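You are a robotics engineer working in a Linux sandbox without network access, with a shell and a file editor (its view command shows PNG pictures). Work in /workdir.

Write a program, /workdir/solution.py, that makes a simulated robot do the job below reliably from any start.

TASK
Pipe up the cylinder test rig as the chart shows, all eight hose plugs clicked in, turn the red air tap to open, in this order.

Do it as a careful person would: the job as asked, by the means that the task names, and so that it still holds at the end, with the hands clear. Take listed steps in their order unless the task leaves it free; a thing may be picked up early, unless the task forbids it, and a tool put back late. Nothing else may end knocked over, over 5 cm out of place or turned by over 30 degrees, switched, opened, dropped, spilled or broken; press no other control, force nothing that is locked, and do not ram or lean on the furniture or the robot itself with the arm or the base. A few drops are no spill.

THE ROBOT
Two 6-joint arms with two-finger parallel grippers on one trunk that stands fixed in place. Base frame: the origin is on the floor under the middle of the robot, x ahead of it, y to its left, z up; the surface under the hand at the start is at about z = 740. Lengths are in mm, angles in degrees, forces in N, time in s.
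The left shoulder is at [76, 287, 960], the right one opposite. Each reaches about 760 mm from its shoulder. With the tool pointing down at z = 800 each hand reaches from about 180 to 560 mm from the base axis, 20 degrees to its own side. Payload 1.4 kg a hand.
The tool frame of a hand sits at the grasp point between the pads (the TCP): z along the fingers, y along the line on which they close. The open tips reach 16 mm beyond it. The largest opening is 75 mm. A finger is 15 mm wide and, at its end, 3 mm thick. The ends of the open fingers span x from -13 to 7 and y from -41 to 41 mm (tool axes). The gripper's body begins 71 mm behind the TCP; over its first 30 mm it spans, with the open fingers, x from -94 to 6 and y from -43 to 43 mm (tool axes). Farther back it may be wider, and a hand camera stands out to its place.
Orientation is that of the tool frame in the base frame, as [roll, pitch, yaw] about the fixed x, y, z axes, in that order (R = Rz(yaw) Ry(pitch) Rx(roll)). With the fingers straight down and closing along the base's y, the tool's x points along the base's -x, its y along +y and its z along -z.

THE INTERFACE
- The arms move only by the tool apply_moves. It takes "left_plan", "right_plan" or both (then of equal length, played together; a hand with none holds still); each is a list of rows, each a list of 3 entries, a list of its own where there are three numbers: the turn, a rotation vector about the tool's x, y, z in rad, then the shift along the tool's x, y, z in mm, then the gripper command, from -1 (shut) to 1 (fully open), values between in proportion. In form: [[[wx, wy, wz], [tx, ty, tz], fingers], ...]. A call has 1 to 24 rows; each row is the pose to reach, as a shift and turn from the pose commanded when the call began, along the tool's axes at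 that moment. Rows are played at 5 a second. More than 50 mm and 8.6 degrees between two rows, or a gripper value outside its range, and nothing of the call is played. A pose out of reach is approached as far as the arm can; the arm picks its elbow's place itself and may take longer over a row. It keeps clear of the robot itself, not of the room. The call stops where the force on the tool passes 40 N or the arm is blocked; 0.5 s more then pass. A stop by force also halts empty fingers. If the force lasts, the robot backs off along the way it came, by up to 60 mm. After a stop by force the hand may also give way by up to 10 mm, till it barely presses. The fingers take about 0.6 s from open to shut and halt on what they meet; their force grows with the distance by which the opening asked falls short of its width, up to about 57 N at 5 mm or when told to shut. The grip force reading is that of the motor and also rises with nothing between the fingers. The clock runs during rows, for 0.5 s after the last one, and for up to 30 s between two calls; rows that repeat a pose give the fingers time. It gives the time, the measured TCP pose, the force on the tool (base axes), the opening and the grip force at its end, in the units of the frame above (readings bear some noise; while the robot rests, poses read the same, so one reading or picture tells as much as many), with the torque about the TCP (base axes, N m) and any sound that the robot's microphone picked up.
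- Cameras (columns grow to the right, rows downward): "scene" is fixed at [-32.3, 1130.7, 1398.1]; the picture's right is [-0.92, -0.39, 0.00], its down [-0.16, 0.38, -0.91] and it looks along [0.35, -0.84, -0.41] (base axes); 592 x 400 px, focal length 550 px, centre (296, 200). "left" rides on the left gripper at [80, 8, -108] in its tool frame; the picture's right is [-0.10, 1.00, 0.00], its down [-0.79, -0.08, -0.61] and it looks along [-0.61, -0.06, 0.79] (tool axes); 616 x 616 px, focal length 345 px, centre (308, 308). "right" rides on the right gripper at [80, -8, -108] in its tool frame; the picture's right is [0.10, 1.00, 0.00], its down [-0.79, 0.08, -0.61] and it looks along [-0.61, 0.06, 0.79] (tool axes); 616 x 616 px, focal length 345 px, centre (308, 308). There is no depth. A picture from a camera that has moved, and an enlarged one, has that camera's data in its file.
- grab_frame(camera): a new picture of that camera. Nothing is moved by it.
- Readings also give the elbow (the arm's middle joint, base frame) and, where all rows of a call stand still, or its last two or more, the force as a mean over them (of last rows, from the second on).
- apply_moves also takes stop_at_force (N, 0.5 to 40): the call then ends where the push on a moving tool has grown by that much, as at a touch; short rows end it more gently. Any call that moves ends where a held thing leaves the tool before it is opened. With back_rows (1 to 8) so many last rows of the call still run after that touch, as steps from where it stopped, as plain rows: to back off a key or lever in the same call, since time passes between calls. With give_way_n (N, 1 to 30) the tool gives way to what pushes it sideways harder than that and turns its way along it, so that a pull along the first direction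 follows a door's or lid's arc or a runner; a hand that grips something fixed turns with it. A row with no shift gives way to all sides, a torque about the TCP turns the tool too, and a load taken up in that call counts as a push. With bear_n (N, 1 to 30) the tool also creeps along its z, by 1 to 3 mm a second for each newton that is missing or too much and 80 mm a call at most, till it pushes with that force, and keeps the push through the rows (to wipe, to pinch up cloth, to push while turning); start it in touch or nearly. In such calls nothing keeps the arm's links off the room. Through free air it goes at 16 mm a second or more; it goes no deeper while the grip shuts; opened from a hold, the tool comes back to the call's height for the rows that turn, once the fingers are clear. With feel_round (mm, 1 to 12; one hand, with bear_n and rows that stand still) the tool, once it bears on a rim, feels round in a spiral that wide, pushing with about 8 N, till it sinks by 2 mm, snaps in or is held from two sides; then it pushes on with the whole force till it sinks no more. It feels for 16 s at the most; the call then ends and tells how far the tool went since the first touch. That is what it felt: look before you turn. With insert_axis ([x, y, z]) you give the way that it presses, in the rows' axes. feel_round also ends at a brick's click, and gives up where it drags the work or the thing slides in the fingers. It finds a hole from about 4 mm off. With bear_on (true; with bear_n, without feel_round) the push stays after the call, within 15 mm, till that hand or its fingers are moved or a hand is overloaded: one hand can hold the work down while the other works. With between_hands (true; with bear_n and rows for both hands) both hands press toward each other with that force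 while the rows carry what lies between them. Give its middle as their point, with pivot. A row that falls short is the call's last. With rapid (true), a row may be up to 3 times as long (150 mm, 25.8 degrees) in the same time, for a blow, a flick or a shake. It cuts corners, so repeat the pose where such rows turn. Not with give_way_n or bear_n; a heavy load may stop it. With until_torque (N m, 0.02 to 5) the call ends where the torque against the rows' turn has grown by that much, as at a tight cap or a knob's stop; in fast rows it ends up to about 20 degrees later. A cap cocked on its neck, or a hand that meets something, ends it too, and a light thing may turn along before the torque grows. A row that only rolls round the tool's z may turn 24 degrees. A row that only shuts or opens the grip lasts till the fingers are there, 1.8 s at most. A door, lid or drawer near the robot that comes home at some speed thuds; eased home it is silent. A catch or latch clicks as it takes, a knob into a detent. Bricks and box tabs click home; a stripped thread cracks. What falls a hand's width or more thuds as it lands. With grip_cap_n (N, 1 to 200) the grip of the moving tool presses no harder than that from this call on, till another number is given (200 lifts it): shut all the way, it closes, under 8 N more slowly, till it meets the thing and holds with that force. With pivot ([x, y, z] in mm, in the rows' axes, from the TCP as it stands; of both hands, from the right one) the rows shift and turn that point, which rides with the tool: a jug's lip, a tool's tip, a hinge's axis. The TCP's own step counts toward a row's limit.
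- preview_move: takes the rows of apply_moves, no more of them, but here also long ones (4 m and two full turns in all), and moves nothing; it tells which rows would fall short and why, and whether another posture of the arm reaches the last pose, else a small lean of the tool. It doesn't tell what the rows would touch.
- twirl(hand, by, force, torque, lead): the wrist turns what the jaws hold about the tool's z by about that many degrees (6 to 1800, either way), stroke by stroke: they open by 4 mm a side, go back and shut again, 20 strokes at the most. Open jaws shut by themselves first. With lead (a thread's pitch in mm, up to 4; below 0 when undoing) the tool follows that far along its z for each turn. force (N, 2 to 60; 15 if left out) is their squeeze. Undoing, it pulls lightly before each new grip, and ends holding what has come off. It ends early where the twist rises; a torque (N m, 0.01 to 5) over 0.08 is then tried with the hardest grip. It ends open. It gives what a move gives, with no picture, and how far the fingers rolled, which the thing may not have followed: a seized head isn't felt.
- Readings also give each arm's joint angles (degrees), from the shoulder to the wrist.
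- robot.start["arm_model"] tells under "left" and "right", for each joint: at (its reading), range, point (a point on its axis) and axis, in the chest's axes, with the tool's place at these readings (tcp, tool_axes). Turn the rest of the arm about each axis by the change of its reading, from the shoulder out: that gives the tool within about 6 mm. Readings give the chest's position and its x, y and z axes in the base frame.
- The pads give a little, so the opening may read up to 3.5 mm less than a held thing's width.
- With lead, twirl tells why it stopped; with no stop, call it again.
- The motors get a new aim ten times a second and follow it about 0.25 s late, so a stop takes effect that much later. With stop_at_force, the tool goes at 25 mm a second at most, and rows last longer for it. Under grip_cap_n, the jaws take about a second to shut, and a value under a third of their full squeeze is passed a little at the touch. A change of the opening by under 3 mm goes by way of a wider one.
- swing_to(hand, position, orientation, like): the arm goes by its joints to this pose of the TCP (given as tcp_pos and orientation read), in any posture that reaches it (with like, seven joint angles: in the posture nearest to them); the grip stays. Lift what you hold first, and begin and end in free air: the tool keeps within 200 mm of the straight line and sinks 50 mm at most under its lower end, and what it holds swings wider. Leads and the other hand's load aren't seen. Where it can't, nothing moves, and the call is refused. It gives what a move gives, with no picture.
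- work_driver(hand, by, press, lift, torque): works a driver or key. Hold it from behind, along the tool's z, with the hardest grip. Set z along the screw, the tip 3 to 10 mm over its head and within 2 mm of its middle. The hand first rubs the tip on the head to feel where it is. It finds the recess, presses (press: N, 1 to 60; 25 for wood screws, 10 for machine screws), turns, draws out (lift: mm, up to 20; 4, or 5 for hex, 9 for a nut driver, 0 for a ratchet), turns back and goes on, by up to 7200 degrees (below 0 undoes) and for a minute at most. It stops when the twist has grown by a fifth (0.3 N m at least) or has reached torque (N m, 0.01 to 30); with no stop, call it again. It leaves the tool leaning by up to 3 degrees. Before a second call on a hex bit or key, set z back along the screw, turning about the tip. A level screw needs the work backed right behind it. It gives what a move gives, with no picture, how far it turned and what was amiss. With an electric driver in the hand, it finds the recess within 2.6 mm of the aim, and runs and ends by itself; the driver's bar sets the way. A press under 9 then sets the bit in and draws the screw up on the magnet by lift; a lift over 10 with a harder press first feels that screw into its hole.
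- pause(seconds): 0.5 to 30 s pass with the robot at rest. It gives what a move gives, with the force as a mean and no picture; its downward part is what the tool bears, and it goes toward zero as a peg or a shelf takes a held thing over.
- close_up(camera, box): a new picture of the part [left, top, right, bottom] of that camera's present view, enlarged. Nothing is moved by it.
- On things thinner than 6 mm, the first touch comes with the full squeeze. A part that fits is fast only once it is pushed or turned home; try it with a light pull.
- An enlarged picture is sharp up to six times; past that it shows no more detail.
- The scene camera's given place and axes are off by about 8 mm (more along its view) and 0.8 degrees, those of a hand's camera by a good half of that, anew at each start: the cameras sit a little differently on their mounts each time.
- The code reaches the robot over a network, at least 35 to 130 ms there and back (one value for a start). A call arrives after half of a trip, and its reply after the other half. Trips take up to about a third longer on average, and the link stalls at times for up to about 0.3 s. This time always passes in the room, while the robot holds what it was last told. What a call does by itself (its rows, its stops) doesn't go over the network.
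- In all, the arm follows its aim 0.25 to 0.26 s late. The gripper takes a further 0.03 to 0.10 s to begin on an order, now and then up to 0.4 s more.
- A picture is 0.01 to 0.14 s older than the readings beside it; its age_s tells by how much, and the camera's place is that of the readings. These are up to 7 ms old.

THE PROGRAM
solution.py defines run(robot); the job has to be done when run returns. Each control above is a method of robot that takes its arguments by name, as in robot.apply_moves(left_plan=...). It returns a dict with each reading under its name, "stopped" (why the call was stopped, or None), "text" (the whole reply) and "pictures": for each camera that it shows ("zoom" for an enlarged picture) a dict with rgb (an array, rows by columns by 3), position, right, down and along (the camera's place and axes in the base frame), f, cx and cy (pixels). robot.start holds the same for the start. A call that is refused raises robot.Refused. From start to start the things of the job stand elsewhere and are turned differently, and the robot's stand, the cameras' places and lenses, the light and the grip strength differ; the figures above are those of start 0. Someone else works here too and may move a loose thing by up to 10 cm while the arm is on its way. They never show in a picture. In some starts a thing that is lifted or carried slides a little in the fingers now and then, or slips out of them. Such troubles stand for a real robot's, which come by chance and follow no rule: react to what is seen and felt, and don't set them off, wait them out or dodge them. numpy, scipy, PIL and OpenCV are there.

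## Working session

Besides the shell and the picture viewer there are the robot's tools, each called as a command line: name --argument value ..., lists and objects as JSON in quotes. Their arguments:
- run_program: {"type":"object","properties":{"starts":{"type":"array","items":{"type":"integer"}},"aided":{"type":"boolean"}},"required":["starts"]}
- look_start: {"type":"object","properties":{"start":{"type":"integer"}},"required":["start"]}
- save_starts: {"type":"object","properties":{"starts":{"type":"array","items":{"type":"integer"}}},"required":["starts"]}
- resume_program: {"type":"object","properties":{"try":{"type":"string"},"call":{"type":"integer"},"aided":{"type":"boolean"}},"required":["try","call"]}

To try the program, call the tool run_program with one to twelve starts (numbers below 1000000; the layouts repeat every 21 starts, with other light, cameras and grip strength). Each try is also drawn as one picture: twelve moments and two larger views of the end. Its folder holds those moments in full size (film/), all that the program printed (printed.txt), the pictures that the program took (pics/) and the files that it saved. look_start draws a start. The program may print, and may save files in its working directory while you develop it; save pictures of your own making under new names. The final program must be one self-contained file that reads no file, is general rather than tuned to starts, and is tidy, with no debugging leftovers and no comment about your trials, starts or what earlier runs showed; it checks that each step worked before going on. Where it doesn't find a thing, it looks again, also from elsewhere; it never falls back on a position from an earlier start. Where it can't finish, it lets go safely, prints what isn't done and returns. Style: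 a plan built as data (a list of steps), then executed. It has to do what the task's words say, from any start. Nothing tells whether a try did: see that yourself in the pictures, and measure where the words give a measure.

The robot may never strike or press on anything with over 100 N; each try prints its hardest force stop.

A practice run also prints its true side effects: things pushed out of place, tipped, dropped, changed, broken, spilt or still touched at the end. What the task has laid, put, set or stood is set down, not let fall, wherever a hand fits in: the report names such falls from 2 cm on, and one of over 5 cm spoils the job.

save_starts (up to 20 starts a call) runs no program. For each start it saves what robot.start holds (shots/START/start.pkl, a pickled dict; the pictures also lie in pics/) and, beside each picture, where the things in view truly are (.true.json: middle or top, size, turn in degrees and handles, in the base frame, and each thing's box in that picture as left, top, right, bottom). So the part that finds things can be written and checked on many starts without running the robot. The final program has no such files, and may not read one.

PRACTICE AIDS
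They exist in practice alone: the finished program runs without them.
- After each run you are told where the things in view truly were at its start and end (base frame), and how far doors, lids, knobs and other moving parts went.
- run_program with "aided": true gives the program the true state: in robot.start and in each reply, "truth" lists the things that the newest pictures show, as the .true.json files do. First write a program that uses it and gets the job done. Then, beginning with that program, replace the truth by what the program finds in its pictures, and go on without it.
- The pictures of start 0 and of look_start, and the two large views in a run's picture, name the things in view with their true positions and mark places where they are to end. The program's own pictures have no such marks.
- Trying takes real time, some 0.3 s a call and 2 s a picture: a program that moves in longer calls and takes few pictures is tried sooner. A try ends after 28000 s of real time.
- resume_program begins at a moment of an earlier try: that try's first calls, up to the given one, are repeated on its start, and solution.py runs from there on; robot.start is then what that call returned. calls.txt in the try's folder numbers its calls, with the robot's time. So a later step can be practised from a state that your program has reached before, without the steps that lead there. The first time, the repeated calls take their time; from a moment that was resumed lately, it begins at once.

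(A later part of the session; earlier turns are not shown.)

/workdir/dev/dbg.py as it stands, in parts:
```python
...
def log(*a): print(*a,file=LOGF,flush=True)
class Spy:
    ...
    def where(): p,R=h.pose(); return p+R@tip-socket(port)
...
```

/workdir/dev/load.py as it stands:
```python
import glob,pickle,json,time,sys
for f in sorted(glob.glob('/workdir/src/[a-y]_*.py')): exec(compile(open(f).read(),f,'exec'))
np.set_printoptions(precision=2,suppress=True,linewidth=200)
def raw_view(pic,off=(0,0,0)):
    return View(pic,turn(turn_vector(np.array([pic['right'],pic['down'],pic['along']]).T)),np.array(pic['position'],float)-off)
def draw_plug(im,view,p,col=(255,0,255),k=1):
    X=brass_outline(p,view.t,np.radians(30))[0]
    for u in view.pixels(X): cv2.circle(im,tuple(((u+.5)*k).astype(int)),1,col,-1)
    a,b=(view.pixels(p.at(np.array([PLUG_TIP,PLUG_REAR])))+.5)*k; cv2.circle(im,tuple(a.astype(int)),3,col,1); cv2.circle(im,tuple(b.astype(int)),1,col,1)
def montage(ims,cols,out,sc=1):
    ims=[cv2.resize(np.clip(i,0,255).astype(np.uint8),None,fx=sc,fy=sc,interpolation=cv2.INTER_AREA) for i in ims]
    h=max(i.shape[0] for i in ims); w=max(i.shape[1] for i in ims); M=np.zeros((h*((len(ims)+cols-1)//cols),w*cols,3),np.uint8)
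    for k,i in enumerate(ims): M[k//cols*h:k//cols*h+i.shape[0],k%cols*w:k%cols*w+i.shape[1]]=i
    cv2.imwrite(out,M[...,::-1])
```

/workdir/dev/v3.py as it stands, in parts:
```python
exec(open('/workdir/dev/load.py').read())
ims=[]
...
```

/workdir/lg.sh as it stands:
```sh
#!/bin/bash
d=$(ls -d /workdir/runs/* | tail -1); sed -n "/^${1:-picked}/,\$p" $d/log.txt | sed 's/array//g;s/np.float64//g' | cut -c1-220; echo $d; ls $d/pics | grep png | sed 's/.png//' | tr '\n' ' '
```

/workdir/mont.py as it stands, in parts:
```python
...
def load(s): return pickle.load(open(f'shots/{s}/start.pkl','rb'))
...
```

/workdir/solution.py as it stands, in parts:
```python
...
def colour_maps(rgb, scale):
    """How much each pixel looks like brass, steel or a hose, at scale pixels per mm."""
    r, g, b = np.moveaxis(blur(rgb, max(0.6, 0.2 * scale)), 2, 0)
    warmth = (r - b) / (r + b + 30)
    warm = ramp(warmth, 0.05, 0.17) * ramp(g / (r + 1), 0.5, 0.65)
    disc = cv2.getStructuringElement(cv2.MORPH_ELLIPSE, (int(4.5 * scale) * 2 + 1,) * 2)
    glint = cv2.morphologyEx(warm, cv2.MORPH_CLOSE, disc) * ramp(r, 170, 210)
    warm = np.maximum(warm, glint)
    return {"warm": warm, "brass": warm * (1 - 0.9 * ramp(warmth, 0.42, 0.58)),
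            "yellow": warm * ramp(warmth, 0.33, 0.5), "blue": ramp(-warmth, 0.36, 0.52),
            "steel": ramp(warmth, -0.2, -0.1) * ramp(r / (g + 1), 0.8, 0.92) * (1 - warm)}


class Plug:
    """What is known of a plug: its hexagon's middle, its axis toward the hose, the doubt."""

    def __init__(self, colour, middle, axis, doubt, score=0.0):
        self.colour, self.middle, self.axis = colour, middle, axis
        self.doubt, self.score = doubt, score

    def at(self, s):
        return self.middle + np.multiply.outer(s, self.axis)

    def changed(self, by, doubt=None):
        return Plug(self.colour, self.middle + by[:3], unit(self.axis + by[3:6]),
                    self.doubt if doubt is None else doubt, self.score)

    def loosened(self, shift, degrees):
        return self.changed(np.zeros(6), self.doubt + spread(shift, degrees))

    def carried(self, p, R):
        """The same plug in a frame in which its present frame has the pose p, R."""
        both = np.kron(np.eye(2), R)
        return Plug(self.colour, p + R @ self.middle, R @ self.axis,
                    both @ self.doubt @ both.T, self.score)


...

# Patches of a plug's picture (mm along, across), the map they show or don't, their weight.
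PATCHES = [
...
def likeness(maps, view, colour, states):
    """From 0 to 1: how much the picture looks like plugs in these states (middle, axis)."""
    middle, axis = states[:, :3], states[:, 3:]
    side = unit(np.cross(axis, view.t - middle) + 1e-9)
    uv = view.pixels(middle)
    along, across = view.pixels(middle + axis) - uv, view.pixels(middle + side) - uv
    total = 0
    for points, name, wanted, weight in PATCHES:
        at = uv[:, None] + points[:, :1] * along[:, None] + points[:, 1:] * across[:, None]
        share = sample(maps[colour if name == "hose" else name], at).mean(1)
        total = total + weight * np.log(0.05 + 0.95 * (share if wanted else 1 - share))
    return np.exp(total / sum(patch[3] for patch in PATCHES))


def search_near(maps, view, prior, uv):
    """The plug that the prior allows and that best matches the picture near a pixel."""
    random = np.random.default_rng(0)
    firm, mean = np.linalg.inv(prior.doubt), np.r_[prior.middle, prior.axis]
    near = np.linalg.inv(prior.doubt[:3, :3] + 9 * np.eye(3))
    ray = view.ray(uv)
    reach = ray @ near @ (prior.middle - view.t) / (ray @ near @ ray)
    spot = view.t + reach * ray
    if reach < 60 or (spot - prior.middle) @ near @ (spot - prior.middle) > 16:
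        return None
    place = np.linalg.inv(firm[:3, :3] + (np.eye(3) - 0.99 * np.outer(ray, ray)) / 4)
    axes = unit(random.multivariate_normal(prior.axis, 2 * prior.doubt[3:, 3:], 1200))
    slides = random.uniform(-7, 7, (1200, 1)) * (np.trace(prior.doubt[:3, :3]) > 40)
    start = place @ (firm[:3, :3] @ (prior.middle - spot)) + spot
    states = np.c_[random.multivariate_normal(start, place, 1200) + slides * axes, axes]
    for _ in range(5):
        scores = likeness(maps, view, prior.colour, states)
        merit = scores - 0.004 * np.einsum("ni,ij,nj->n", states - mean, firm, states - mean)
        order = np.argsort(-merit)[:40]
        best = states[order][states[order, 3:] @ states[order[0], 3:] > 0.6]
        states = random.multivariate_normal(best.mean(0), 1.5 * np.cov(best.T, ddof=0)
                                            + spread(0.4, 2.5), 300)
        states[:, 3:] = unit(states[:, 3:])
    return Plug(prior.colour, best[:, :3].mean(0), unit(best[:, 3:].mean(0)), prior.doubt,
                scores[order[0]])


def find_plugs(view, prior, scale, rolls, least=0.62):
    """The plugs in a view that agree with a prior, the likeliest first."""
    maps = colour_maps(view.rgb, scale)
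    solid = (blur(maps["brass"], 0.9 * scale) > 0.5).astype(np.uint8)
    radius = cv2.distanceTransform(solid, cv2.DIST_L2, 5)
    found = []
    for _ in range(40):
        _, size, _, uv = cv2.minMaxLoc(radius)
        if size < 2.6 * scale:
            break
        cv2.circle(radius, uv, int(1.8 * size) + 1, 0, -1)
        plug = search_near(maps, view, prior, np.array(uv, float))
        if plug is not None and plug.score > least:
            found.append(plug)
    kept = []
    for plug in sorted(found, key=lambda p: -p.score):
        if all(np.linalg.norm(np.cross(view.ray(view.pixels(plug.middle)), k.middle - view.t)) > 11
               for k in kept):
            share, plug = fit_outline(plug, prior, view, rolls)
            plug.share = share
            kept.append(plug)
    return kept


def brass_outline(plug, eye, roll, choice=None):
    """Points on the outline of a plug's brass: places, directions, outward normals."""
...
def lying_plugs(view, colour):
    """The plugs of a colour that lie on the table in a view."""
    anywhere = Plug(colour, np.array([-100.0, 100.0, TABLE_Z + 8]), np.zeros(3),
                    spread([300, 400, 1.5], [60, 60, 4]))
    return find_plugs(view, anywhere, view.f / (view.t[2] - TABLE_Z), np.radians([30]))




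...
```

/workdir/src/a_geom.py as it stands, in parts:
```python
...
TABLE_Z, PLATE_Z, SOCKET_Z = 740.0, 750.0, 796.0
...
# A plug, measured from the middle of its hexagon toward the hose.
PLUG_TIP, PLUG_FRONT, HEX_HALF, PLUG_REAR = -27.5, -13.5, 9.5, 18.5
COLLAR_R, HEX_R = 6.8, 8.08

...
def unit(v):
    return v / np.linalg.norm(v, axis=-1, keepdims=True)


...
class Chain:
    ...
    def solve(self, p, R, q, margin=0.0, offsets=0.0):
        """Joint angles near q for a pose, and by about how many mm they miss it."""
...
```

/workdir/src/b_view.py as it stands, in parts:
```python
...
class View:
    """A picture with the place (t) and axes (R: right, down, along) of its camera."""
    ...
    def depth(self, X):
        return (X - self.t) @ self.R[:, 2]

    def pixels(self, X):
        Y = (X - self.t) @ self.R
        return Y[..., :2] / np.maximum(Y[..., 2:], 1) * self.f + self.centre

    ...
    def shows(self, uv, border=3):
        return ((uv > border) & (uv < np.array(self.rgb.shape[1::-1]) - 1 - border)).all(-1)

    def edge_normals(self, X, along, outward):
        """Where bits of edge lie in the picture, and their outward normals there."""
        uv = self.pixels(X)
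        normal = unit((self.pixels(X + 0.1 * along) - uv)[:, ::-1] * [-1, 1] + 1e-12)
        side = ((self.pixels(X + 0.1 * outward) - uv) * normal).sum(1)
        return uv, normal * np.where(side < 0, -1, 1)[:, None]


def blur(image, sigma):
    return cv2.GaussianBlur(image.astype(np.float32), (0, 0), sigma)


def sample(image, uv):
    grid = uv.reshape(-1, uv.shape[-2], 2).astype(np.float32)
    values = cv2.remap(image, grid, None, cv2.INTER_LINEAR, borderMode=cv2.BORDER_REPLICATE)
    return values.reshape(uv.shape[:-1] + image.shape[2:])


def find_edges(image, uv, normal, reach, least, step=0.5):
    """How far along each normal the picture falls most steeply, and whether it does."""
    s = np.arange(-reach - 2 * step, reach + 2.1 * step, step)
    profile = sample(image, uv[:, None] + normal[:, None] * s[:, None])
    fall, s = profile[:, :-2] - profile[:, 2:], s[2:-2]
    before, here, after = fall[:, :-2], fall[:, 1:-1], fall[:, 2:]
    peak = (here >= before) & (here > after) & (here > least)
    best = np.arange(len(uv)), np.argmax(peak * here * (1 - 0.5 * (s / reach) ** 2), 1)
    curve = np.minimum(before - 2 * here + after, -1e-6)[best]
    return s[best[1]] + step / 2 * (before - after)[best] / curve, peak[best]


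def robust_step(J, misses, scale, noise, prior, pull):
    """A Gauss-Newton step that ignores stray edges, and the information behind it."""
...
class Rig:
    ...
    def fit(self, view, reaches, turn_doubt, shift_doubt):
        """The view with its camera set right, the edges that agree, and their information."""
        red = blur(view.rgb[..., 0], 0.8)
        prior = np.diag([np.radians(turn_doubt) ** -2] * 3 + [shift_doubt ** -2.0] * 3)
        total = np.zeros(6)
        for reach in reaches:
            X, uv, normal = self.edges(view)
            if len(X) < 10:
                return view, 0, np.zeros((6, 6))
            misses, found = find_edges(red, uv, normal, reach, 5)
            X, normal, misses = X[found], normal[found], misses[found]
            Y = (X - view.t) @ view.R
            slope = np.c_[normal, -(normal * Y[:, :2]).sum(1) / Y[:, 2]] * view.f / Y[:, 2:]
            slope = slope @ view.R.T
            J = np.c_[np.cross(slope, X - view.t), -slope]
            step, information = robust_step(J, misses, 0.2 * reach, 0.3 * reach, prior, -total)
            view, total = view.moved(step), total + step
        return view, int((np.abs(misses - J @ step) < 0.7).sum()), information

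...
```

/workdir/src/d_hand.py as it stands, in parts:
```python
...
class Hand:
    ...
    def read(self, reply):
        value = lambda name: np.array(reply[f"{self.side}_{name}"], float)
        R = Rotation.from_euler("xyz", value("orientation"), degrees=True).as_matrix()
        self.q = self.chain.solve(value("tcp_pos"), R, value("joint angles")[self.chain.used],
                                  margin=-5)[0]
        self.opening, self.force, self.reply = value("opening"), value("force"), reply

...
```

View /workdir/view/a.png

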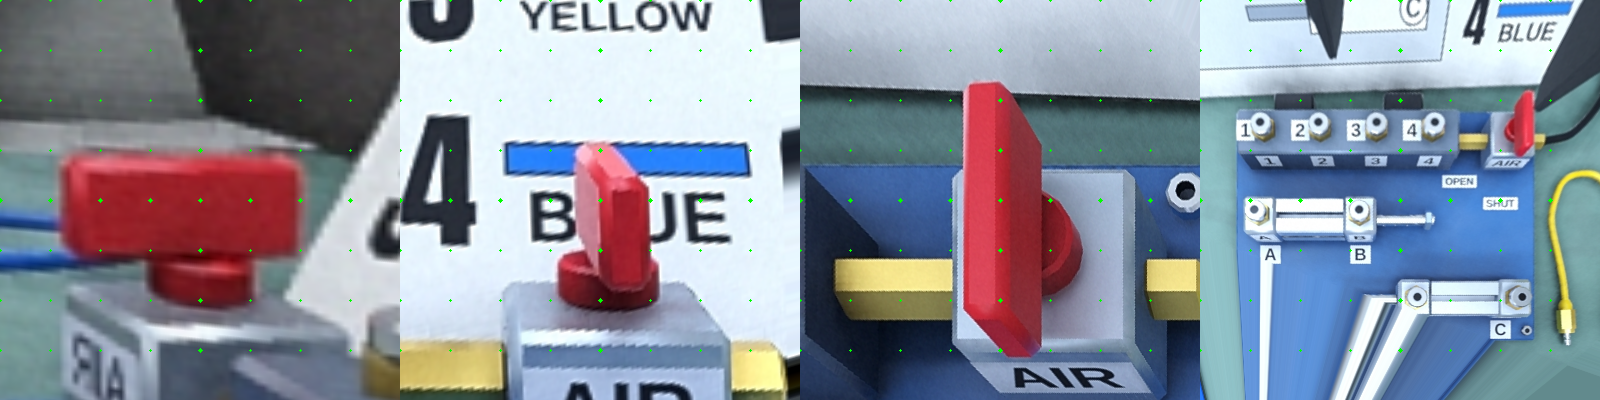

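```bash
cd /workdir && python3 - <<'E'
s=open('src/a_geom.py').read()
s=s.replace("""PLUG_TIP, PLUG_FRONT, HEX_HALF, PLUG_REAR = -27.5, -13.5, 9.5, 18.5
COLLAR_R, HEX_R = 6.8, 8.08""","""PLUG_TIP, COLLAR_FRONT, HEX_FRONT, HEX_REAR, PLUG_REAR = -27.5, -14.5, -10.5, 9.0, 18.5
NIPPLE_R, COLLAR_R, HEX_R, SLEEVE_R = 3.0, 6.9, 8.08, 5.9
SEAT_DEPTH = 13.0""")
open('src/a_geom.py','w').write(s)
s=open('src/b_view.py').read()
s=s.replace('''    """How far along each normal the picture falls most steeply, and whether it does."""''','''    """How far along each normal a grey picture falls, or a coloured one changes, most."""''')
s=s.replace('''    before, here, after = fall[:, :-2]''','''    fall = np.linalg.norm(fall, axis=2) if image.ndim == 3 else fall
    before, here, after = fall[:, :-2]''')
s=s.replace('''def blur(image, sigma):''','''def edge_slopes(view, X, normal):
    """How many pixels along its normal an edge goes for each mm that its point moves."""
    Y = (X - view.t) @ view.R
    return np.c_[normal, -(normal * Y[:, :2]).sum(1) / Y[:, 2]] * view.f / Y[:, 2:] @ view.R.T


def blur(image, sigma):''')
s=s.replace('''            Y = (X - view.t) @ view.R
            slope = np.c_[normal, -(normal * Y[:, :2]).sum(1) / Y[:, 2]] * view.f / Y[:, 2:]
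            slope = slope @ view.R.T
''','''            slope = edge_slopes(view, X, normal)
''')
open('src/b_view.py','w').write(s)
E
cat > src/c_plug.py <<'E'
# ---------------------------------------------------------------- plugs in a picture

def ramp(values, low, high):
    return np.clip((values - low) / (high - low), 0, 1).astype(np.float32)


def colour_maps(rgb, scale):
    """How much each pixel looks like brass, steel or a hose, at scale pixels per mm."""
    smooth = blur(rgb, max(0.6, 0.15 * scale))
    r, g, b = np.moveaxis(smooth, 2, 0)
    amber = 0.4 * r + 0.6 * g
    warmth = (amber - b) / (amber + b + 20)
    warm = ramp(warmth, 0.04, 0.15) * ramp(g / (r + 1), 0.45, 0.6)
    disc = cv2.getStructuringElement(cv2.MORPH_ELLIPSE, (int(min(4.5 * scale, 15)) * 2 + 1,) * 2)
    warm = np.maximum(warm, cv2.morphologyEx(warm, cv2.MORPH_CLOSE, disc) * ramp(r, 170, 210))
    return {"warm": warm, "brass": warm * (1 - 0.9 * ramp(warmth, 0.44, 0.58) * ramp(r, 90, 140)),
            "yellow": warm * ramp(warmth, 0.3, 0.46), "blue": ramp(-warmth, 0.25, 0.38),
            "steel": ramp(warmth, -0.25, -0.14) * ramp(r / (g + 1), 0.76, 0.9) * (1 - warm),
            "tint": 150 * np.minimum(warmth, 0.3), "shade": 16 * np.sqrt(smooth + 4)}


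class Plug:
    """What is known of a plug: its hexagon's middle, its axis toward the hose, the doubt."""

    def __init__(self, colour, middle, axis, doubt, score=0.0):
        self.colour, self.middle, self.axis = colour, np.asarray(middle, float), axis
        self.doubt, self.score = doubt, score

    def at(self, s):
        return self.middle + np.multiply.outer(s, self.axis)

    def changed(self, by, doubt):
        return Plug(self.colour, self.middle + by[:3], unit(self.axis + by[3:6]), doubt, self.score)

    def loosened(self, shift, degrees):
        return self.changed(np.zeros(6), self.doubt + spread(shift, degrees))

    def carried(self, p, R):
        """The same plug in a frame in which its present frame has the pose p, R."""
        both = np.kron(np.eye(2), R)
        return Plug(self.colour, p + R @ self.middle, R @ self.axis,
                    both @ self.doubt @ both.T, self.score)

    def compared(self, other):
        """By how many doubts another estimate differs, and both taken together."""
        gap = np.r_[other.middle - self.middle, other.axis - self.axis]
        firm = np.linalg.inv(self.doubt + other.doubt)
        gain = self.doubt @ firm
        return np.sqrt(gap @ firm @ gap), self.changed(gain @ gap, self.doubt - gain @ self.doubt)


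def spread(shift, degrees):
    return np.diag(np.r_[np.ones(3) * shift, np.ones(3) * np.radians(degrees)] ** 2)


def grid(along, across):
    return np.array([(s, w) for s in along for w in across], float)


# Patches of a plug's picture (mm along, across), the map they show or don't, their weight.
PATCHES = [
    (grid((-12.5, -7, -1, 3, 7), (-5.3, -2, 2, 5.3)), "brass", True, 4.0),
    (grid((-11, -5, 1, 7), (-10, 10)), "warm", False, 1.5),
    (grid((-18.5, -22), (-5.5, 0, 5.5)), "warm", False, 1.5),
    (grid((-19, -21, -23, -25), (-1, 1)), "steel", True, 0.7),
    (grid((17, 21), (-7.5, 7.5)), "warm", False, 0.7),
    (grid((12, 14.5), (-2.5, 0, 2.5)), "hose", True, 2.0),
    (grid((18, 21, 24, 27), (0,)), "hose", True, 0.8),
]


def likeness(maps, view, colour, states):
    """From 0 to 1: how much the picture looks like plugs in these states (middle, axis)."""
    middle, axis = states[:, :3], states[:, 3:]
    side = unit(np.cross(axis, view.t - middle) + 1e-9)
    uv = view.pixels(middle)
    along, across = view.pixels(middle + axis) - uv, view.pixels(middle + side) - uv
    total = 0
    for points, name, wanted, weight in PATCHES:
        at = uv[:, None] + points[:, :1] * along[:, None] + points[:, 1:] * across[:, None]
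        share = sample(maps[colour if name == "hose" else name], at).mean(1)
        total = total + weight * np.log(0.05 + 0.95 * (share if wanted else 1 - share))
    return np.exp(total / sum(patch[3] for patch in PATCHES))


def search_near(maps, view, prior, uv):
    """The plug that the prior allows and that best matches the picture near a pixel."""
    random = np.random.default_rng(0)
    firm, mean = np.linalg.inv(prior.doubt), np.r_[prior.middle, prior.axis]
    near = np.linalg.inv(prior.doubt[:3, :3] + 9 * np.eye(3))
    ray = view.ray(uv)
    reach = ray @ near @ (prior.middle - view.t) / (ray @ near @ ray)
    spot = view.t + reach * ray
    if reach < 60 or (spot - prior.middle) @ near @ (spot - prior.middle) > 16:
        return None
    place = np.linalg.inv(firm[:3, :3] + (np.eye(3) - 0.999 * np.outer(ray, ray)) / 4)
    axes = unit(random.multivariate_normal(prior.axis, 2 * prior.doubt[3:, 3:], 1200))
    slides = random.uniform(-7, 7, (1200, 1)) * (np.trace(prior.doubt[:3, :3]) > 40)
    start = place @ (firm[:3, :3] @ (prior.middle - spot)) + spot
    states = np.c_[random.multivariate_normal(start, place, 1200) + slides * axes, axes]
    for _ in range(5):
        scores = likeness(maps, view, prior.colour, states)
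        merit = scores - 0.004 * np.einsum("ni,ij,nj->n", states - mean, firm, states - mean)
        order = np.argsort(-merit)[:40]
        best = states[order][states[order, 3:] @ states[order[0], 3:] > 0.6]
        states = random.multivariate_normal(best.mean(0), 1.5 * np.cov(best.T, ddof=0)
                                            + spread(0.4, 2.5), 300)
        states[:, 3:] = unit(states[:, 3:])
    return Plug(prior.colour, best[:, :3].mean(0), unit(best[:, 3:].mean(0)), prior.doubt,
                scores[order[0]])


def outline(plug, eye, roll, gripped):
    """Points on a plug's outline: place, direction, outward normal, on brass, on the hexagon."""
    axis = plug.axis
    side = unit(np.cross(axis, eye - plug.middle))
    near = np.cross(side, axis)
    slant = lambda s: (eye - plug.at(s)) @ axis / ((eye - plug.middle) @ near)
    bits = []
    for sign in (-1, 1):
        rim = [(s, NIPPLE_R, 0) for s in (-25.5, -24, -22.5, -18.5, -16.5)
               if s < COLLAR_FRONT - 0.7 - 6.2 * slant(s)]
        rim += [(s, COLLAR_R, 0) for s in (-13.5, -12.6, -11.7)]
        rim += [(s, SLEEVE_R - 0.4 * max(s - 13, 0), 0.4 * (s > 13))
                for s in (10.5, 12, 14, 15.2, 16.4, 17.6) if s > HEX_REAR + 0.7 - 5 * slant(s)]
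        bits += [(plug.at(s) + sign * radius * side, axis - sign * taper * side, sign * side,
                  radius == COLLAR_R, False) for s, radius, taper in rim]
    for s, radius, angles in ((COLLAR_FRONT, COLLAR_R, range(35, 146, 10)),
                              (PLUG_TIP, 1.9, (50, 70, 90, 110, 130))):
        for angle in np.radians(angles):
            behind = slant(s) > 0
            if (behind or s == PLUG_TIP or abs(np.cos(angle)) > 0.5) and abs(slant(s)) < 1.1:
                out = np.cos(angle) * side + (1 if behind else -1) * np.sin(angle) * near
                bits.append((plug.at(s) + radius * out, np.cross(axis, out), -axis,
                             s == COLLAR_FRONT, False))
    angles = roll + np.arange(7) * np.pi / 3
    corners = HEX_R * (np.outer(np.cos(angles), side) + np.outer(np.sin(angles), near))
    across, toward = corners @ side, corners @ near
    width = across / ((eye - plug.middle - corners) @ near)
    for sign, corner in () if gripped else ((-1, width.argmin()), (1, width.argmax())):
        bits += [(plug.at(s) + corners[corner], axis, sign * side, True, True)
                 for s in np.arange(-8.5, 8, 2.6)]
    for k in range(6):
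        if toward[k:k + 2].mean() > 3 and slant(HEX_REAR) < 0.35:
            bits += [(plug.at(HEX_REAR) + corners[k] + part * (corners[k + 1] - corners[k]),
                      unit(corners[k + 1] - corners[k]), axis, plug.colour == "blue", True)
                     for part in (0.15, 0.38, 0.62, 0.85)]
    return map(np.array, zip(*bits))


def fit_outline(maps, view, prior, plug, roll, gripped):
    """Fits a plug's outline, beginning at plug; gives the share of its edges that agree."""
    scale = view.f / view.depth(plug.middle)
    firm = np.diag([0.0] * 6 + [25.0])
    firm[:6, :6] = np.linalg.inv(prior.doubt)
    firm[3:6, 3:6] += 1e3 * np.outer(plug.axis, plug.axis)
    aim = prior.axis if prior.axis.any() else unit(np.linalg.solve(firm[3:6, 3:6], plug.axis))
    for reach in (2.5, 1.8, 1.3, 0.9, 0.7, 0.6):
        X, along, outward, brass, angular = outline(plug, view.t, roll, gripped)
        uv, normal = view.edge_normals(X, along, outward)
        search = uv, normal, max(reach * scale, 1.5), 3, max(0.5, 0.1 * scale)
        misses, found = np.where(brass, find_edges(maps["tint"], *search),
                                 find_edges(maps["shade"], *search))
        found = (found > 0) & view.shows(uv)
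        slope = edge_slopes(view, X, normal)
        twist = np.cross(X - plug.middle, slope)
        J = np.c_[slope, np.cross(twist, plug.axis), angular * (twist @ plug.axis)][found]
        tolerance = max(0.2 * reach * scale, 0.35)
        step, information = robust_step(J, misses[found], tolerance, 2 * tolerance, firm,
                                        np.r_[prior.middle - plug.middle, aim - plug.axis, 0])
        plug, roll = plug.changed(step, np.linalg.inv(information + firm)[:6, :6]), roll + step[6]
    agreed = 1 / (1 + ((misses[found] - J @ step) / (1.5 * tolerance)) ** 2)
    return agreed.sum() / len(X), plug


def find_plugs(view, prior, distance, gripped=False):
    """The plugs in a view that agree with a prior, the likeliest first."""
    scale = view.f / distance
    maps = colour_maps(view.rgb, scale)
    solid = (blur(maps["brass"], 0.9 * scale) > 0.5).astype(np.uint8)
    radius = cv2.distanceTransform(solid, cv2.DIST_L2, 5)
    rough, plugs = [], []
    for _ in range(40):
        _, size, _, uv = cv2.minMaxLoc(radius)
        if size < 2.6 * scale:
            break
        cv2.circle(radius, uv, int(1.8 * size) + 1, 0, -1)
        rough.append(search_near(maps, view, prior, np.array(uv, float)))
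    for plug in sorted(filter(None, rough), key=lambda p: -p.score):
        ray = unit(plug.middle - view.t)
        if plug.score < 0.55 or any(np.linalg.norm(np.cross(ray, other.middle - view.t)) < 11
                                    for other in plugs):
            continue
        toward = unit(ray - ray @ plug.axis * plug.axis)
        tilt = min(1.3 * np.sqrt(toward @ prior.doubt[3:, 3:] @ toward), 0.45)
        starts = [plug.changed(np.r_[0, 0, 0, by * toward], plug.doubt)
                  for by in ((0, -tilt, tilt) if tilt > 0.2 else (0,))]
        share, fitted = max((fit_outline(maps, view, prior, start, roll, gripped)
                             for start in starts for roll in np.radians([30, 10, 50])),
                            key=lambda fit: fit[0])
        fitted.parts = plug.score, share
        fitted.score = plug.score * share ** 0.5
        plugs.append(fitted)
    return sorted(plugs, key=lambda p: -p.score)


def lying_plugs(view, colour):
    """The plugs of a colour that lie on the table in a view."""
    anywhere = Plug(colour, [-100, 100, TABLE_Z + 8], np.zeros(3),
                    spread([300, 400, 2], [60, 60, 4]))
    return find_plugs(view, anywhere, 1.1 * (view.t[2] - TABLE_Z))
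E
python3 - <<'E'
s=open('/workdir/dev/load.py').read()
s=s.replace("X=brass_outline(p,view.t,np.radians(30))[0]","X=list(outline(p,view.t,np.radians(30),False))[0]"); open('/workdir/dev/load.py','w').write(s)
E
cat > dev/t1.py <<'E'
exec(open('/workdir/dev/load.py').read())
E=[];F=[];M=[];crops=[]; t0=time.time()
for tag,pic,w,R,t,TP,off in pickle.load(open('dev/set1.pkl','rb')):
    v=View(dict(pic,rgb=pic['rgb']*w),R,t+[0,0,2]); used=set()
    for p in lying_plugs(v,'yellow')+lying_plugs(v,'blue'):
        c=p.at(-4.5)+off; k=min(range(len(TP)),key=lambda k:np.linalg.norm(c-TP[k]['centre'])); t=TP[k]; e=c-t['centre']
        dy=(np.degrees(np.arctan2(p.axis[1],p.axis[0]))+90-t['yaw']+180)%360-180
        if np.linalg.norm(e)<15 and abs(dy)<30 and t['name'][0]==p.colour[0]: E.append(np.r_[e,dy,p.score,p.parts]); used.add(k)
        elif p.middle[0]<60 and not(-40<p.middle[1]<270 and p.middle[0]>-200):
            F.append((p.score,f'{tag}{p.colour[0]} {p.parts[0]:.2f} {p.parts[1]:.2f} e{np.linalg.norm(e):.0f}')); x,y=np.clip(v.pixels(p.middle).astype(int),25,590); crops.append((p.score,cv2.resize(v.rgb[y-24:y+25,x-18:x+19],None,fx=2,fy=2)))
    for k,t in enumerate(TP):
        u=v.pixels(np.array(t['centre'])-off)
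        if k not in used and v.shows(u,25) and u[1]<250: M.append(tag)
E=np.array(E); print(len(E),time.time()-t0,np.median(E,0),E.std(0),np.percentile(E,[0,2,5,95,100],axis=0),sep='\n'); F.sort(reverse=True); print(len(F),[f'{a:.2f} {b}' for a,b in F[:16]],np.percentile([f[0] for f in F],[50,90])); print(len(M),M[:30])
montage([c for _,c in sorted(crops,key=lambda c:-c[0])[:16]],16,'view/a.png')
E
cat > dev/t2.py <<'E'
exec(open('/workdir/dev/load.py').read())
rec=pickle.load(open('runs/012_start0/rec.pkl','rb'))
rec+=[('blue',r[0],r[1],r[2],r[3],np.array([-5.9,0,11]),-np.array([np.sin(1.66),0,np.cos(1.66)])) for r in pickle.load(open('runs/006_start0/rec.pkl','rb'))[0]]
al=lambda p:round(np.degrees(np.arctan2(-p.axis[0],-p.axis[2])),1); ims=[]
for colour,pic,g,R,t,m,a in rec:
    v=View(pic,R,t); v.rgb=v.rgb*g.astype(np.float32); t0=time.time()
    fs=find_plugs(v,Plug(colour,[-3,0,9],-np.array([.87,0,.5]),spread([5,.6,5],[25,2,25])),140,True)
    print(colour,m,al(Plug(0,m,a,0)),'->',[(f.middle,al(f),np.round(f.parts,2),np.sqrt(np.diag(f.doubt))[[0,2,5]]*[1,1,57]) for f in fs[:1]],round(time.time()-t0,2))
E
python3 dev/t2.py | sed 's/array//g;s/np.float64//g'; python3 dev/t1.py
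```

```text
blue [-0.27  0.96 10.4 ] 63.3 -> [(([-0.3 , -0.09, 10.15]), (58.9), ([1.  , 0.84]), ([0.26, 0.43, 1.29]))] 0.16
blue [-0.27  0.96 10.4 ] 63.3 -> [(([-0.13, -0.07,  9.88]), (59.0), ([0.99, 0.76]), ([0.31, 0.48, 1.32]))] 0.15
blue [-2.59 -1.92  9.64] 50.2 -> [(([-4.69, -0.13, 11.46]), (49.4), ([0.93, 0.77]), ([0.32, 0.54, 1.63]))] 0.14
blue [-2.59 -1.92  9.64] 50.2 -> [(([-4.82, -0.21, 12.74]), (55.7), ([0.91, 0.68]), ([0.35, 0.65, 1.34]))] 0.15
yellow [-0.11 -0.5  10.33] 63.1 -> [(([-1.68, -0.25, 12.28]), (56.7), ([0.97, 0.79]), ([0.27, 0.48, 1.24]))] 0.18
yellow [-0.11 -0.5  10.33] 63.1 -> [(([ 0.11, -0.12, 10.42]), (59.5), ([0.98, 0.85]), ([0.27, 0.44, 1.3 ]))] 0.21
blue [-5.9  0.  11. ] 95.1 -> [(([-4.07, -0.99, 10.77]), (66.0), ([0.84, 0.48]), ([0.32, 0.56, 2.03]))] 0.14
blue [-5.9  0.  11. ] 95.1 -> [(([-3.81, -0.73, 10.71]), (67.1), ([0.81, 0.47]), ([0.44, 0.68, 2.  ]))] 0.14
187
72.4574863910675
[ 0.55  0.12 -0.21  0.09  0.76  0.92  0.69]
[0.95 0.74 0.29 2.04 0.09 0.09 0.07]
[[-1.08 -1.62 -1.02 -6.09  0.42  0.59  0.31]
 [-0.73 -0.88 -0.81 -4.84  0.45  0.7   0.41]
 [-0.5  -0.71 -0.7  -3.71  0.6   0.73  0.55]
 [ 1.89  1.35  0.25  2.97  0.85  1.    0.76]
 [ 9.42  5.42  0.6   7.28  0.88  1.    0.81]]
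527 ['0.66 17ly 0.89 0.56 e1', '0.60 17ly 0.85 0.50 e3', '0.58 15ly 0.78 0.55 e84', '0.58 0ry 0.89 0.42 e184', '0.57 7ry 0.82 0.49 e188', '0.57 5ry 0.87 0.43 e171', '0.55 12ly 0.78 0.51 e139', '0.55 17ly 0.81 0.46 e13', '0.55 4lb 0.71 0.60 e1', '0.55 0ry 0.89 0.38 e179', '0.54 16ry 0.73 0.56 e6', '0.52 19ry 0.75 0.47 e134', '0.51 5ry 0.76 0.45 e221', '0.51 1ly 0.72 0.49 e83', '0.51 17ly 0.71 0.51 e47', '0.50 14ry 0.78 0.42 e65'] [0.39 0.46]
2 ['4l', '17l']
```

```bash
cd /workdir && ls && ls src dev runs && wc -l src/*.py dev/dbg.py && cat src/a_geom.py src/b_view.py
```

```text
__pycache__
dev
lg.sh
mk.sh
mm.py
mont.py
pics
runs
shots
solution.py
src
start0
tr.py
view
dev:
ba0.py
ba1.pkl
ba1.py
base.py
dbg.py
e1.py
e2.py
e3.py
e4.py
e5.py
e6.py
e7.py
e8.py
e9.py
err.py
kin.py
lag.py
load.py
prep.py
set1.pkl
t1.py
t2.py
tips.py
v1.py
v2.py
v3.py
vis.py
ws.py

runs:
002_start1
003_start0
004_start0
005_start0
005_start4
006_start0
007_start0
008_start0
009_start0
010_start0
011_start0
012_start0
013_start0

src:
a_geom.py
b_view.py
c_plug.py
d_hand.py
  104 src/a_geom.py
  175 src/b_view.py
  211 src/c_plug.py
  238 src/d_hand.py
  116 dev/dbg.py
  844 total
"""Pipes up the cylinder test rig as its chart shows and then opens the air tap.

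All places are given in the rig's own frame: the origin is on the floor under the tap's
pivot, x points to the chart, y to the left, z up (mm). Each hand learns from pictures of
the rig where it truly is in that frame.
"""
import cv2
import numpy as np
from scipy.optimize import least_squares
from scipy.spatial.transform import Rotation

EX, EY, UP = np.eye(3)

# ---------------------------------------------------------------- the things of the job

TABLE_Z, PLATE_Z, SOCKET_Z = 740.0, 750.0, 796.0
SOCKETS = {"1": (0, 225), "2": (0, 175), "3": (0, 125), "4": (0, 75),
           "A": (-75, 230), "B": (-75, 140), "C": (-150, 0), "D": (-150, 90)}
RIG_MIDDLE = np.array([-70.0, 110.0, 770.0])

# A plug, measured from the middle of its hexagon toward the hose.
PLUG_TIP, COLLAR_FRONT, HEX_FRONT, HEX_REAR, PLUG_REAR = -27.5, -14.5, -10.5, 9.0, 18.5
NIPPLE_R, COLLAR_R, HEX_R, SLEEVE_R = 3.0, 6.9, 8.08, 5.9
SEAT_DEPTH = 13.0


# ---------------------------------------------------------------- geometry

def unit(v):
    return v / np.linalg.norm(v, axis=-1, keepdims=True)


def turn(vector):
    """The rotation matrix of a rotation vector."""
    return cv2.Rodrigues(np.asarray(vector, float).reshape(3, 1))[0]


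def turn_vector(matrix):
    return Rotation.from_matrix(matrix).as_rotvec()


def turn_between(a, b):
    """The shortest rotation that takes the direction a to b."""
    n = np.cross(a, b)
    return turn(n * np.arctan2(np.linalg.norm(n), a @ b) / (np.linalg.norm(n) + 1e-12))


def angle_between(a, b):
    return np.degrees(np.arccos(np.clip(unit(a) @ unit(b), -1, 1)))


def apart(p0, R0, p1, R1):
    """How far two poses are apart, in mm, counting a radian as 300 mm."""
    return max(np.linalg.norm(p1 - p0), 300 * np.linalg.norm(cv2.Rodrigues(R0.T @ R1)[0]))


def attitude(yaw, lean):
    """Tool axes for a heading and a lean of the fingers forward from straight down."""
    return turn(UP * np.radians(yaw)) @ turn(-EY * np.radians(lean)) @ np.diag([-1.0, 1, -1])


def socket(name):
    return np.array([*SOCKETS[name], SOCKET_Z], float)


class Chain:
    """The six joints of an arm, as the robot itself reckons with them."""

    def __init__(self, model, chest):
        self.used = [i for i, axis in enumerate(model["axis"]) if np.any(axis)]
        self.at = np.array(model["at"])[self.used]
        self.low, self.high = np.array(model["range"])[self.used].T
        self.points = np.array(model["point"])[self.used] + chest
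        self.axes = unit(np.array(model["axis"])[self.used])
        self.tcp = np.array(model["tcp"]) + chest
        self.tool = turn(turn_vector(np.array(model["tool_axes"]).T))

    def links(self, q):
        """The tool's place and axes, and a point on and the axis of each joint."""
        R, t, points, axes = np.eye(3), np.zeros(3), [], []
        for point, axis, angle in zip(self.points, self.axes, np.radians(q - self.at)):
            points.append(R @ point + t)
            axes.append(R @ axis)
            R = R @ turn(axis * angle)
            t = points[-1] - R @ point
        return R @ self.tcp + t, R @ self.tool, np.array(points), np.array(axes)

    def pose(self, q):
        return self.links(q)[:2]

    def solve(self, p, R, q, margin=0.0, offsets=0.0):
        """Joint angles near q for a pose, and by about how many mm they miss it."""
        for _ in range(40):
            now, axes_now, points, axes = self.links(q + offsets)
            miss = np.r_[p - now, 200 * turn_vector(R @ axes_now.T)]
            if np.linalg.norm(miss) < 0.02:
                break
            J = np.r_[np.cross(axes, now - points).T, 200 * axes.T]
            step = np.degrees(np.linalg.solve(J.T @ J + 25 * np.eye(6), J.T @ miss))
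            q = np.clip(q + step * min(1, 20 / np.abs(step).max()),
                        self.low + margin, self.high - margin)
        return q, np.linalg.norm(miss)


# ---------------------------------------------------------------- pictures

class View:
    """A picture with the place (t) and axes (R: right, down, along) of its camera."""

    def __init__(self, picture, R, t):
        self.picture, self.R, self.t = picture, R, t
        self.rgb, self.f = picture["rgb"], picture["f"]
        self.centre = np.array([picture["cx"], picture["cy"]]) - 0.5

    def moved(self, by):
        return View(self.picture, turn(by[:3]) @ self.R, self.t + by[3:])

    def depth(self, X):
        return (X - self.t) @ self.R[:, 2]

    def pixels(self, X):
        Y = (X - self.t) @ self.R
        return Y[..., :2] / np.maximum(Y[..., 2:], 1) * self.f + self.centre

    def ray(self, uv):
        flat = (uv - self.centre) / self.f
        return unit(np.concatenate([flat, np.ones_like(flat[..., :1])], -1) @ self.R.T)

    def at_height(self, uv, z):
        ray = self.ray(uv)
        return self.t + ray * (z - self.t[2]) / np.minimum(ray[..., 2:], -1e-3)

    def shows(self, uv, border=3):
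        return ((uv > border) & (uv < np.array(self.rgb.shape[1::-1]) - 1 - border)).all(-1)

    def edge_normals(self, X, along, outward):
        """Where bits of edge lie in the picture, and their outward normals there."""
        uv = self.pixels(X)
        normal = unit((self.pixels(X + 0.1 * along) - uv)[:, ::-1] * [-1, 1] + 1e-12)
        side = ((self.pixels(X + 0.1 * outward) - uv) * normal).sum(1)
        return uv, normal * np.where(side < 0, -1, 1)[:, None]


def edge_slopes(view, X, normal):
    """How many pixels along its normal an edge goes for each mm that its point moves."""
    Y = (X - view.t) @ view.R
    return np.c_[normal, -(normal * Y[:, :2]).sum(1) / Y[:, 2]] * view.f / Y[:, 2:] @ view.R.T


def blur(image, sigma):
    return cv2.GaussianBlur(image.astype(np.float32), (0, 0), sigma)


def sample(image, uv):
    grid = uv.reshape(-1, uv.shape[-2], 2).astype(np.float32)
    values = cv2.remap(image, grid, None, cv2.INTER_LINEAR, borderMode=cv2.BORDER_REPLICATE)
    return values.reshape(uv.shape[:-1] + image.shape[2:])


def find_edges(image, uv, normal, reach, least, step=0.5):
    """How far along each normal a grey picture falls, or a coloured one changes, most."""
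    s = np.arange(-reach - 2 * step, reach + 2.1 * step, step)
    profile = sample(image, uv[:, None] + normal[:, None] * s[:, None])
    fall, s = profile[:, :-2] - profile[:, 2:], s[2:-2]
    fall = np.linalg.norm(fall, axis=2) if image.ndim == 3 else fall
    before, here, after = fall[:, :-2], fall[:, 1:-1], fall[:, 2:]
    peak = (here >= before) & (here > after) & (here > least)
    best = np.arange(len(uv)), np.argmax(peak * here * (1 - 0.5 * (s / reach) ** 2), 1)
    curve = np.minimum(before - 2 * here + after, -1e-6)[best]
    return s[best[1]] + step / 2 * (before - after)[best] / curve, peak[best]


def robust_step(J, misses, scale, noise, prior, pull):
    """A Gauss-Newton step that ignores stray edges, and the information behind it."""
    step = np.zeros(J.shape[1])
    for _ in range(6):
        weight = 1 / (1 + ((misses - J @ step) / scale) ** 2) / noise ** 2
        information = J.T @ (J * weight[:, None])
        step = np.linalg.solve(information + prior, J.T @ (weight * misses) + prior @ pull)
    return step, information


# ---------------------------------------------------------------- the rig in a picture

class Rig:
    """The rig's white labels and dark socket holes, and the blocks that may hide them."""

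    def __init__(self):
        self.bits = []
        for name, (x, y) in SOCKETS.items():
            self.hole(socket(name))
            if name.isdigit():
                self.label((-20.5, y, 769.5), UP, 18.4, 20.3)
                self.label((0, y + 18, 784), EX, 18.4, 16.3)
            else:
                self.label((x - 29, y, PLATE_Z), EX, 18.4, 20.3)
        self.label((-53, 0, PLATE_Z), EX, 12.4, 34.4)
        self.label((-31, 41, PLATE_Z), EX, 12.4, 34.4)
        self.X, self.along, self.outward, self.facing = map(np.array, zip(*self.bits))
        self.blocks = np.array(
            [[-20, 50, 740, 20, 255, 783.5], [-92, 127, 740, -58, 243, 784],
             [-167, -13, 740, -133, 103, 784], [-81, 70, 759, -69, 140, 773],
             [-156, 90, 759, -144, 160, 773], [-17, -17, 740, 17, 17, 782]]
            + [[x - 9, y - 9, 770, x + 9, y + 9, 794] for x, y in SOCKETS.values()], float)

    def hole(self, middle):
        for angle in np.arange(12) * np.pi / 6:
            out = np.array([np.cos(angle), np.sin(angle), 0])
            self.bits.append((middle + 3.4 * out, np.cross(UP, out), -out, UP))

    def label(self, middle, up, height, width):
        for out, size, along, length in ((up, height, EY, width), (EY, width, up, height)):
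            for side in (-1, 1):
                for part in (-0.3, -0.1, 0.1, 0.3):
                    X = middle + side * out * size / 2 + along * length * part
                    self.bits.append((X, along, side * out, np.cross(up, EY)))

    def hides(self, eye, X):
        way = (eye - X)[:, None] + 1e-6
        a, b = (self.blocks[:, :3] - X[:, None]) / way, (self.blocks[:, 3:] - X[:, None]) / way
        enter, leave = np.minimum(a, b).max(2), np.maximum(a, b).min(2)
        return ((enter < leave) & (leave > 0.004) & (enter < 1)).any(1)

    def edges(self, view):
        uv, normal = view.edge_normals(self.X, self.along, self.outward)
        seen = ((unit(view.t - self.X) * self.facing).sum(1) > 0.2) & view.shows(uv)
        seen &= (view.depth(self.X) > 30) & ~self.hides(view.t, self.X)
        return self.X[seen], uv[seen], normal[seen]

    def guesses(self, view, reach):
        """Camera poses near the view's at which the labels match the picture best."""
        small = cv2.pyrDown(blur(view.rgb[..., 0], 1.2))
        slope = np.dstack([cv2.Sobel(small, -1, 1, 0), cv2.Sobel(small, -1, 0, 1)])
        slope /= np.linalg.norm(slope, axis=2, keepdims=True) + 60
        slope = np.pad(slope, ((reach, reach), (reach, reach), (0, 0)))
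        way, found = RIG_MIDDLE - view.t, []
        for roll in np.radians(np.arange(-10, 11, 2.5)):
            for nearer in (-0.06, 0, 0.06):
                trial = view.moved(np.r_[unit(way) * roll, way * nearer])
                _, uv, normal = self.edges(trial)
                if len(uv) < 50:
                    continue
                pattern = np.zeros(small.shape + (2,), np.float32)
                np.add.at(pattern, tuple(np.round(uv / 2).astype(int).T[::-1]), -normal)
                _, score, _, at = cv2.minMaxLoc(cv2.matchTemplate(slope, pattern, cv2.TM_CCORR))
                rays = trial.ray(uv.mean(0) + [2 * (np.array(at) - reach), [0, 0]])
                found.append((score, trial.moved(np.r_[np.cross(*rays), 0, 0, 0])))
        return [trial for _, trial in sorted(found, key=lambda f: -f[0])[:5]]

    def fit(self, view, reaches, turn_doubt, shift_doubt):
        """The view with its camera set right, the edges that agree, and their information."""
        red = blur(view.rgb[..., 0], 0.8)
        prior = np.diag([np.radians(turn_doubt) ** -2] * 3 + [shift_doubt ** -2.0] * 3)
        total = np.zeros(6)
        for reach in reaches:
            X, uv, normal = self.edges(view)
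            if len(X) < 10:
                return view, 0, np.zeros((6, 6))
            misses, found = find_edges(red, uv, normal, reach, 5)
            X, normal, misses = X[found], normal[found], misses[found]
            slope = edge_slopes(view, X, normal)
            J = np.c_[np.cross(slope, X - view.t), -slope]
            step, information = robust_step(J, misses, 0.2 * reach, 0.3 * reach, prior, -total)
            view, total = view.moved(step), total + step
        return view, int((np.abs(misses - J @ step) < 0.7).sum()), information

    def white(self, view):
        """Gains that make the labels white."""
        X, uv, normal = self.edges(view)
        colours = sample(blur(view.rgb, 0.8), (uv - 2.5 * normal)[None])[0]
        colours = colours[(colours.min(1) > 110) & (colours.max(1) < 250)]
        if len(colours) < 10:
            return np.ones(3)
        return np.median(colours.mean(1, keepdims=True) / colours, 0)


RIG = Rig()
```

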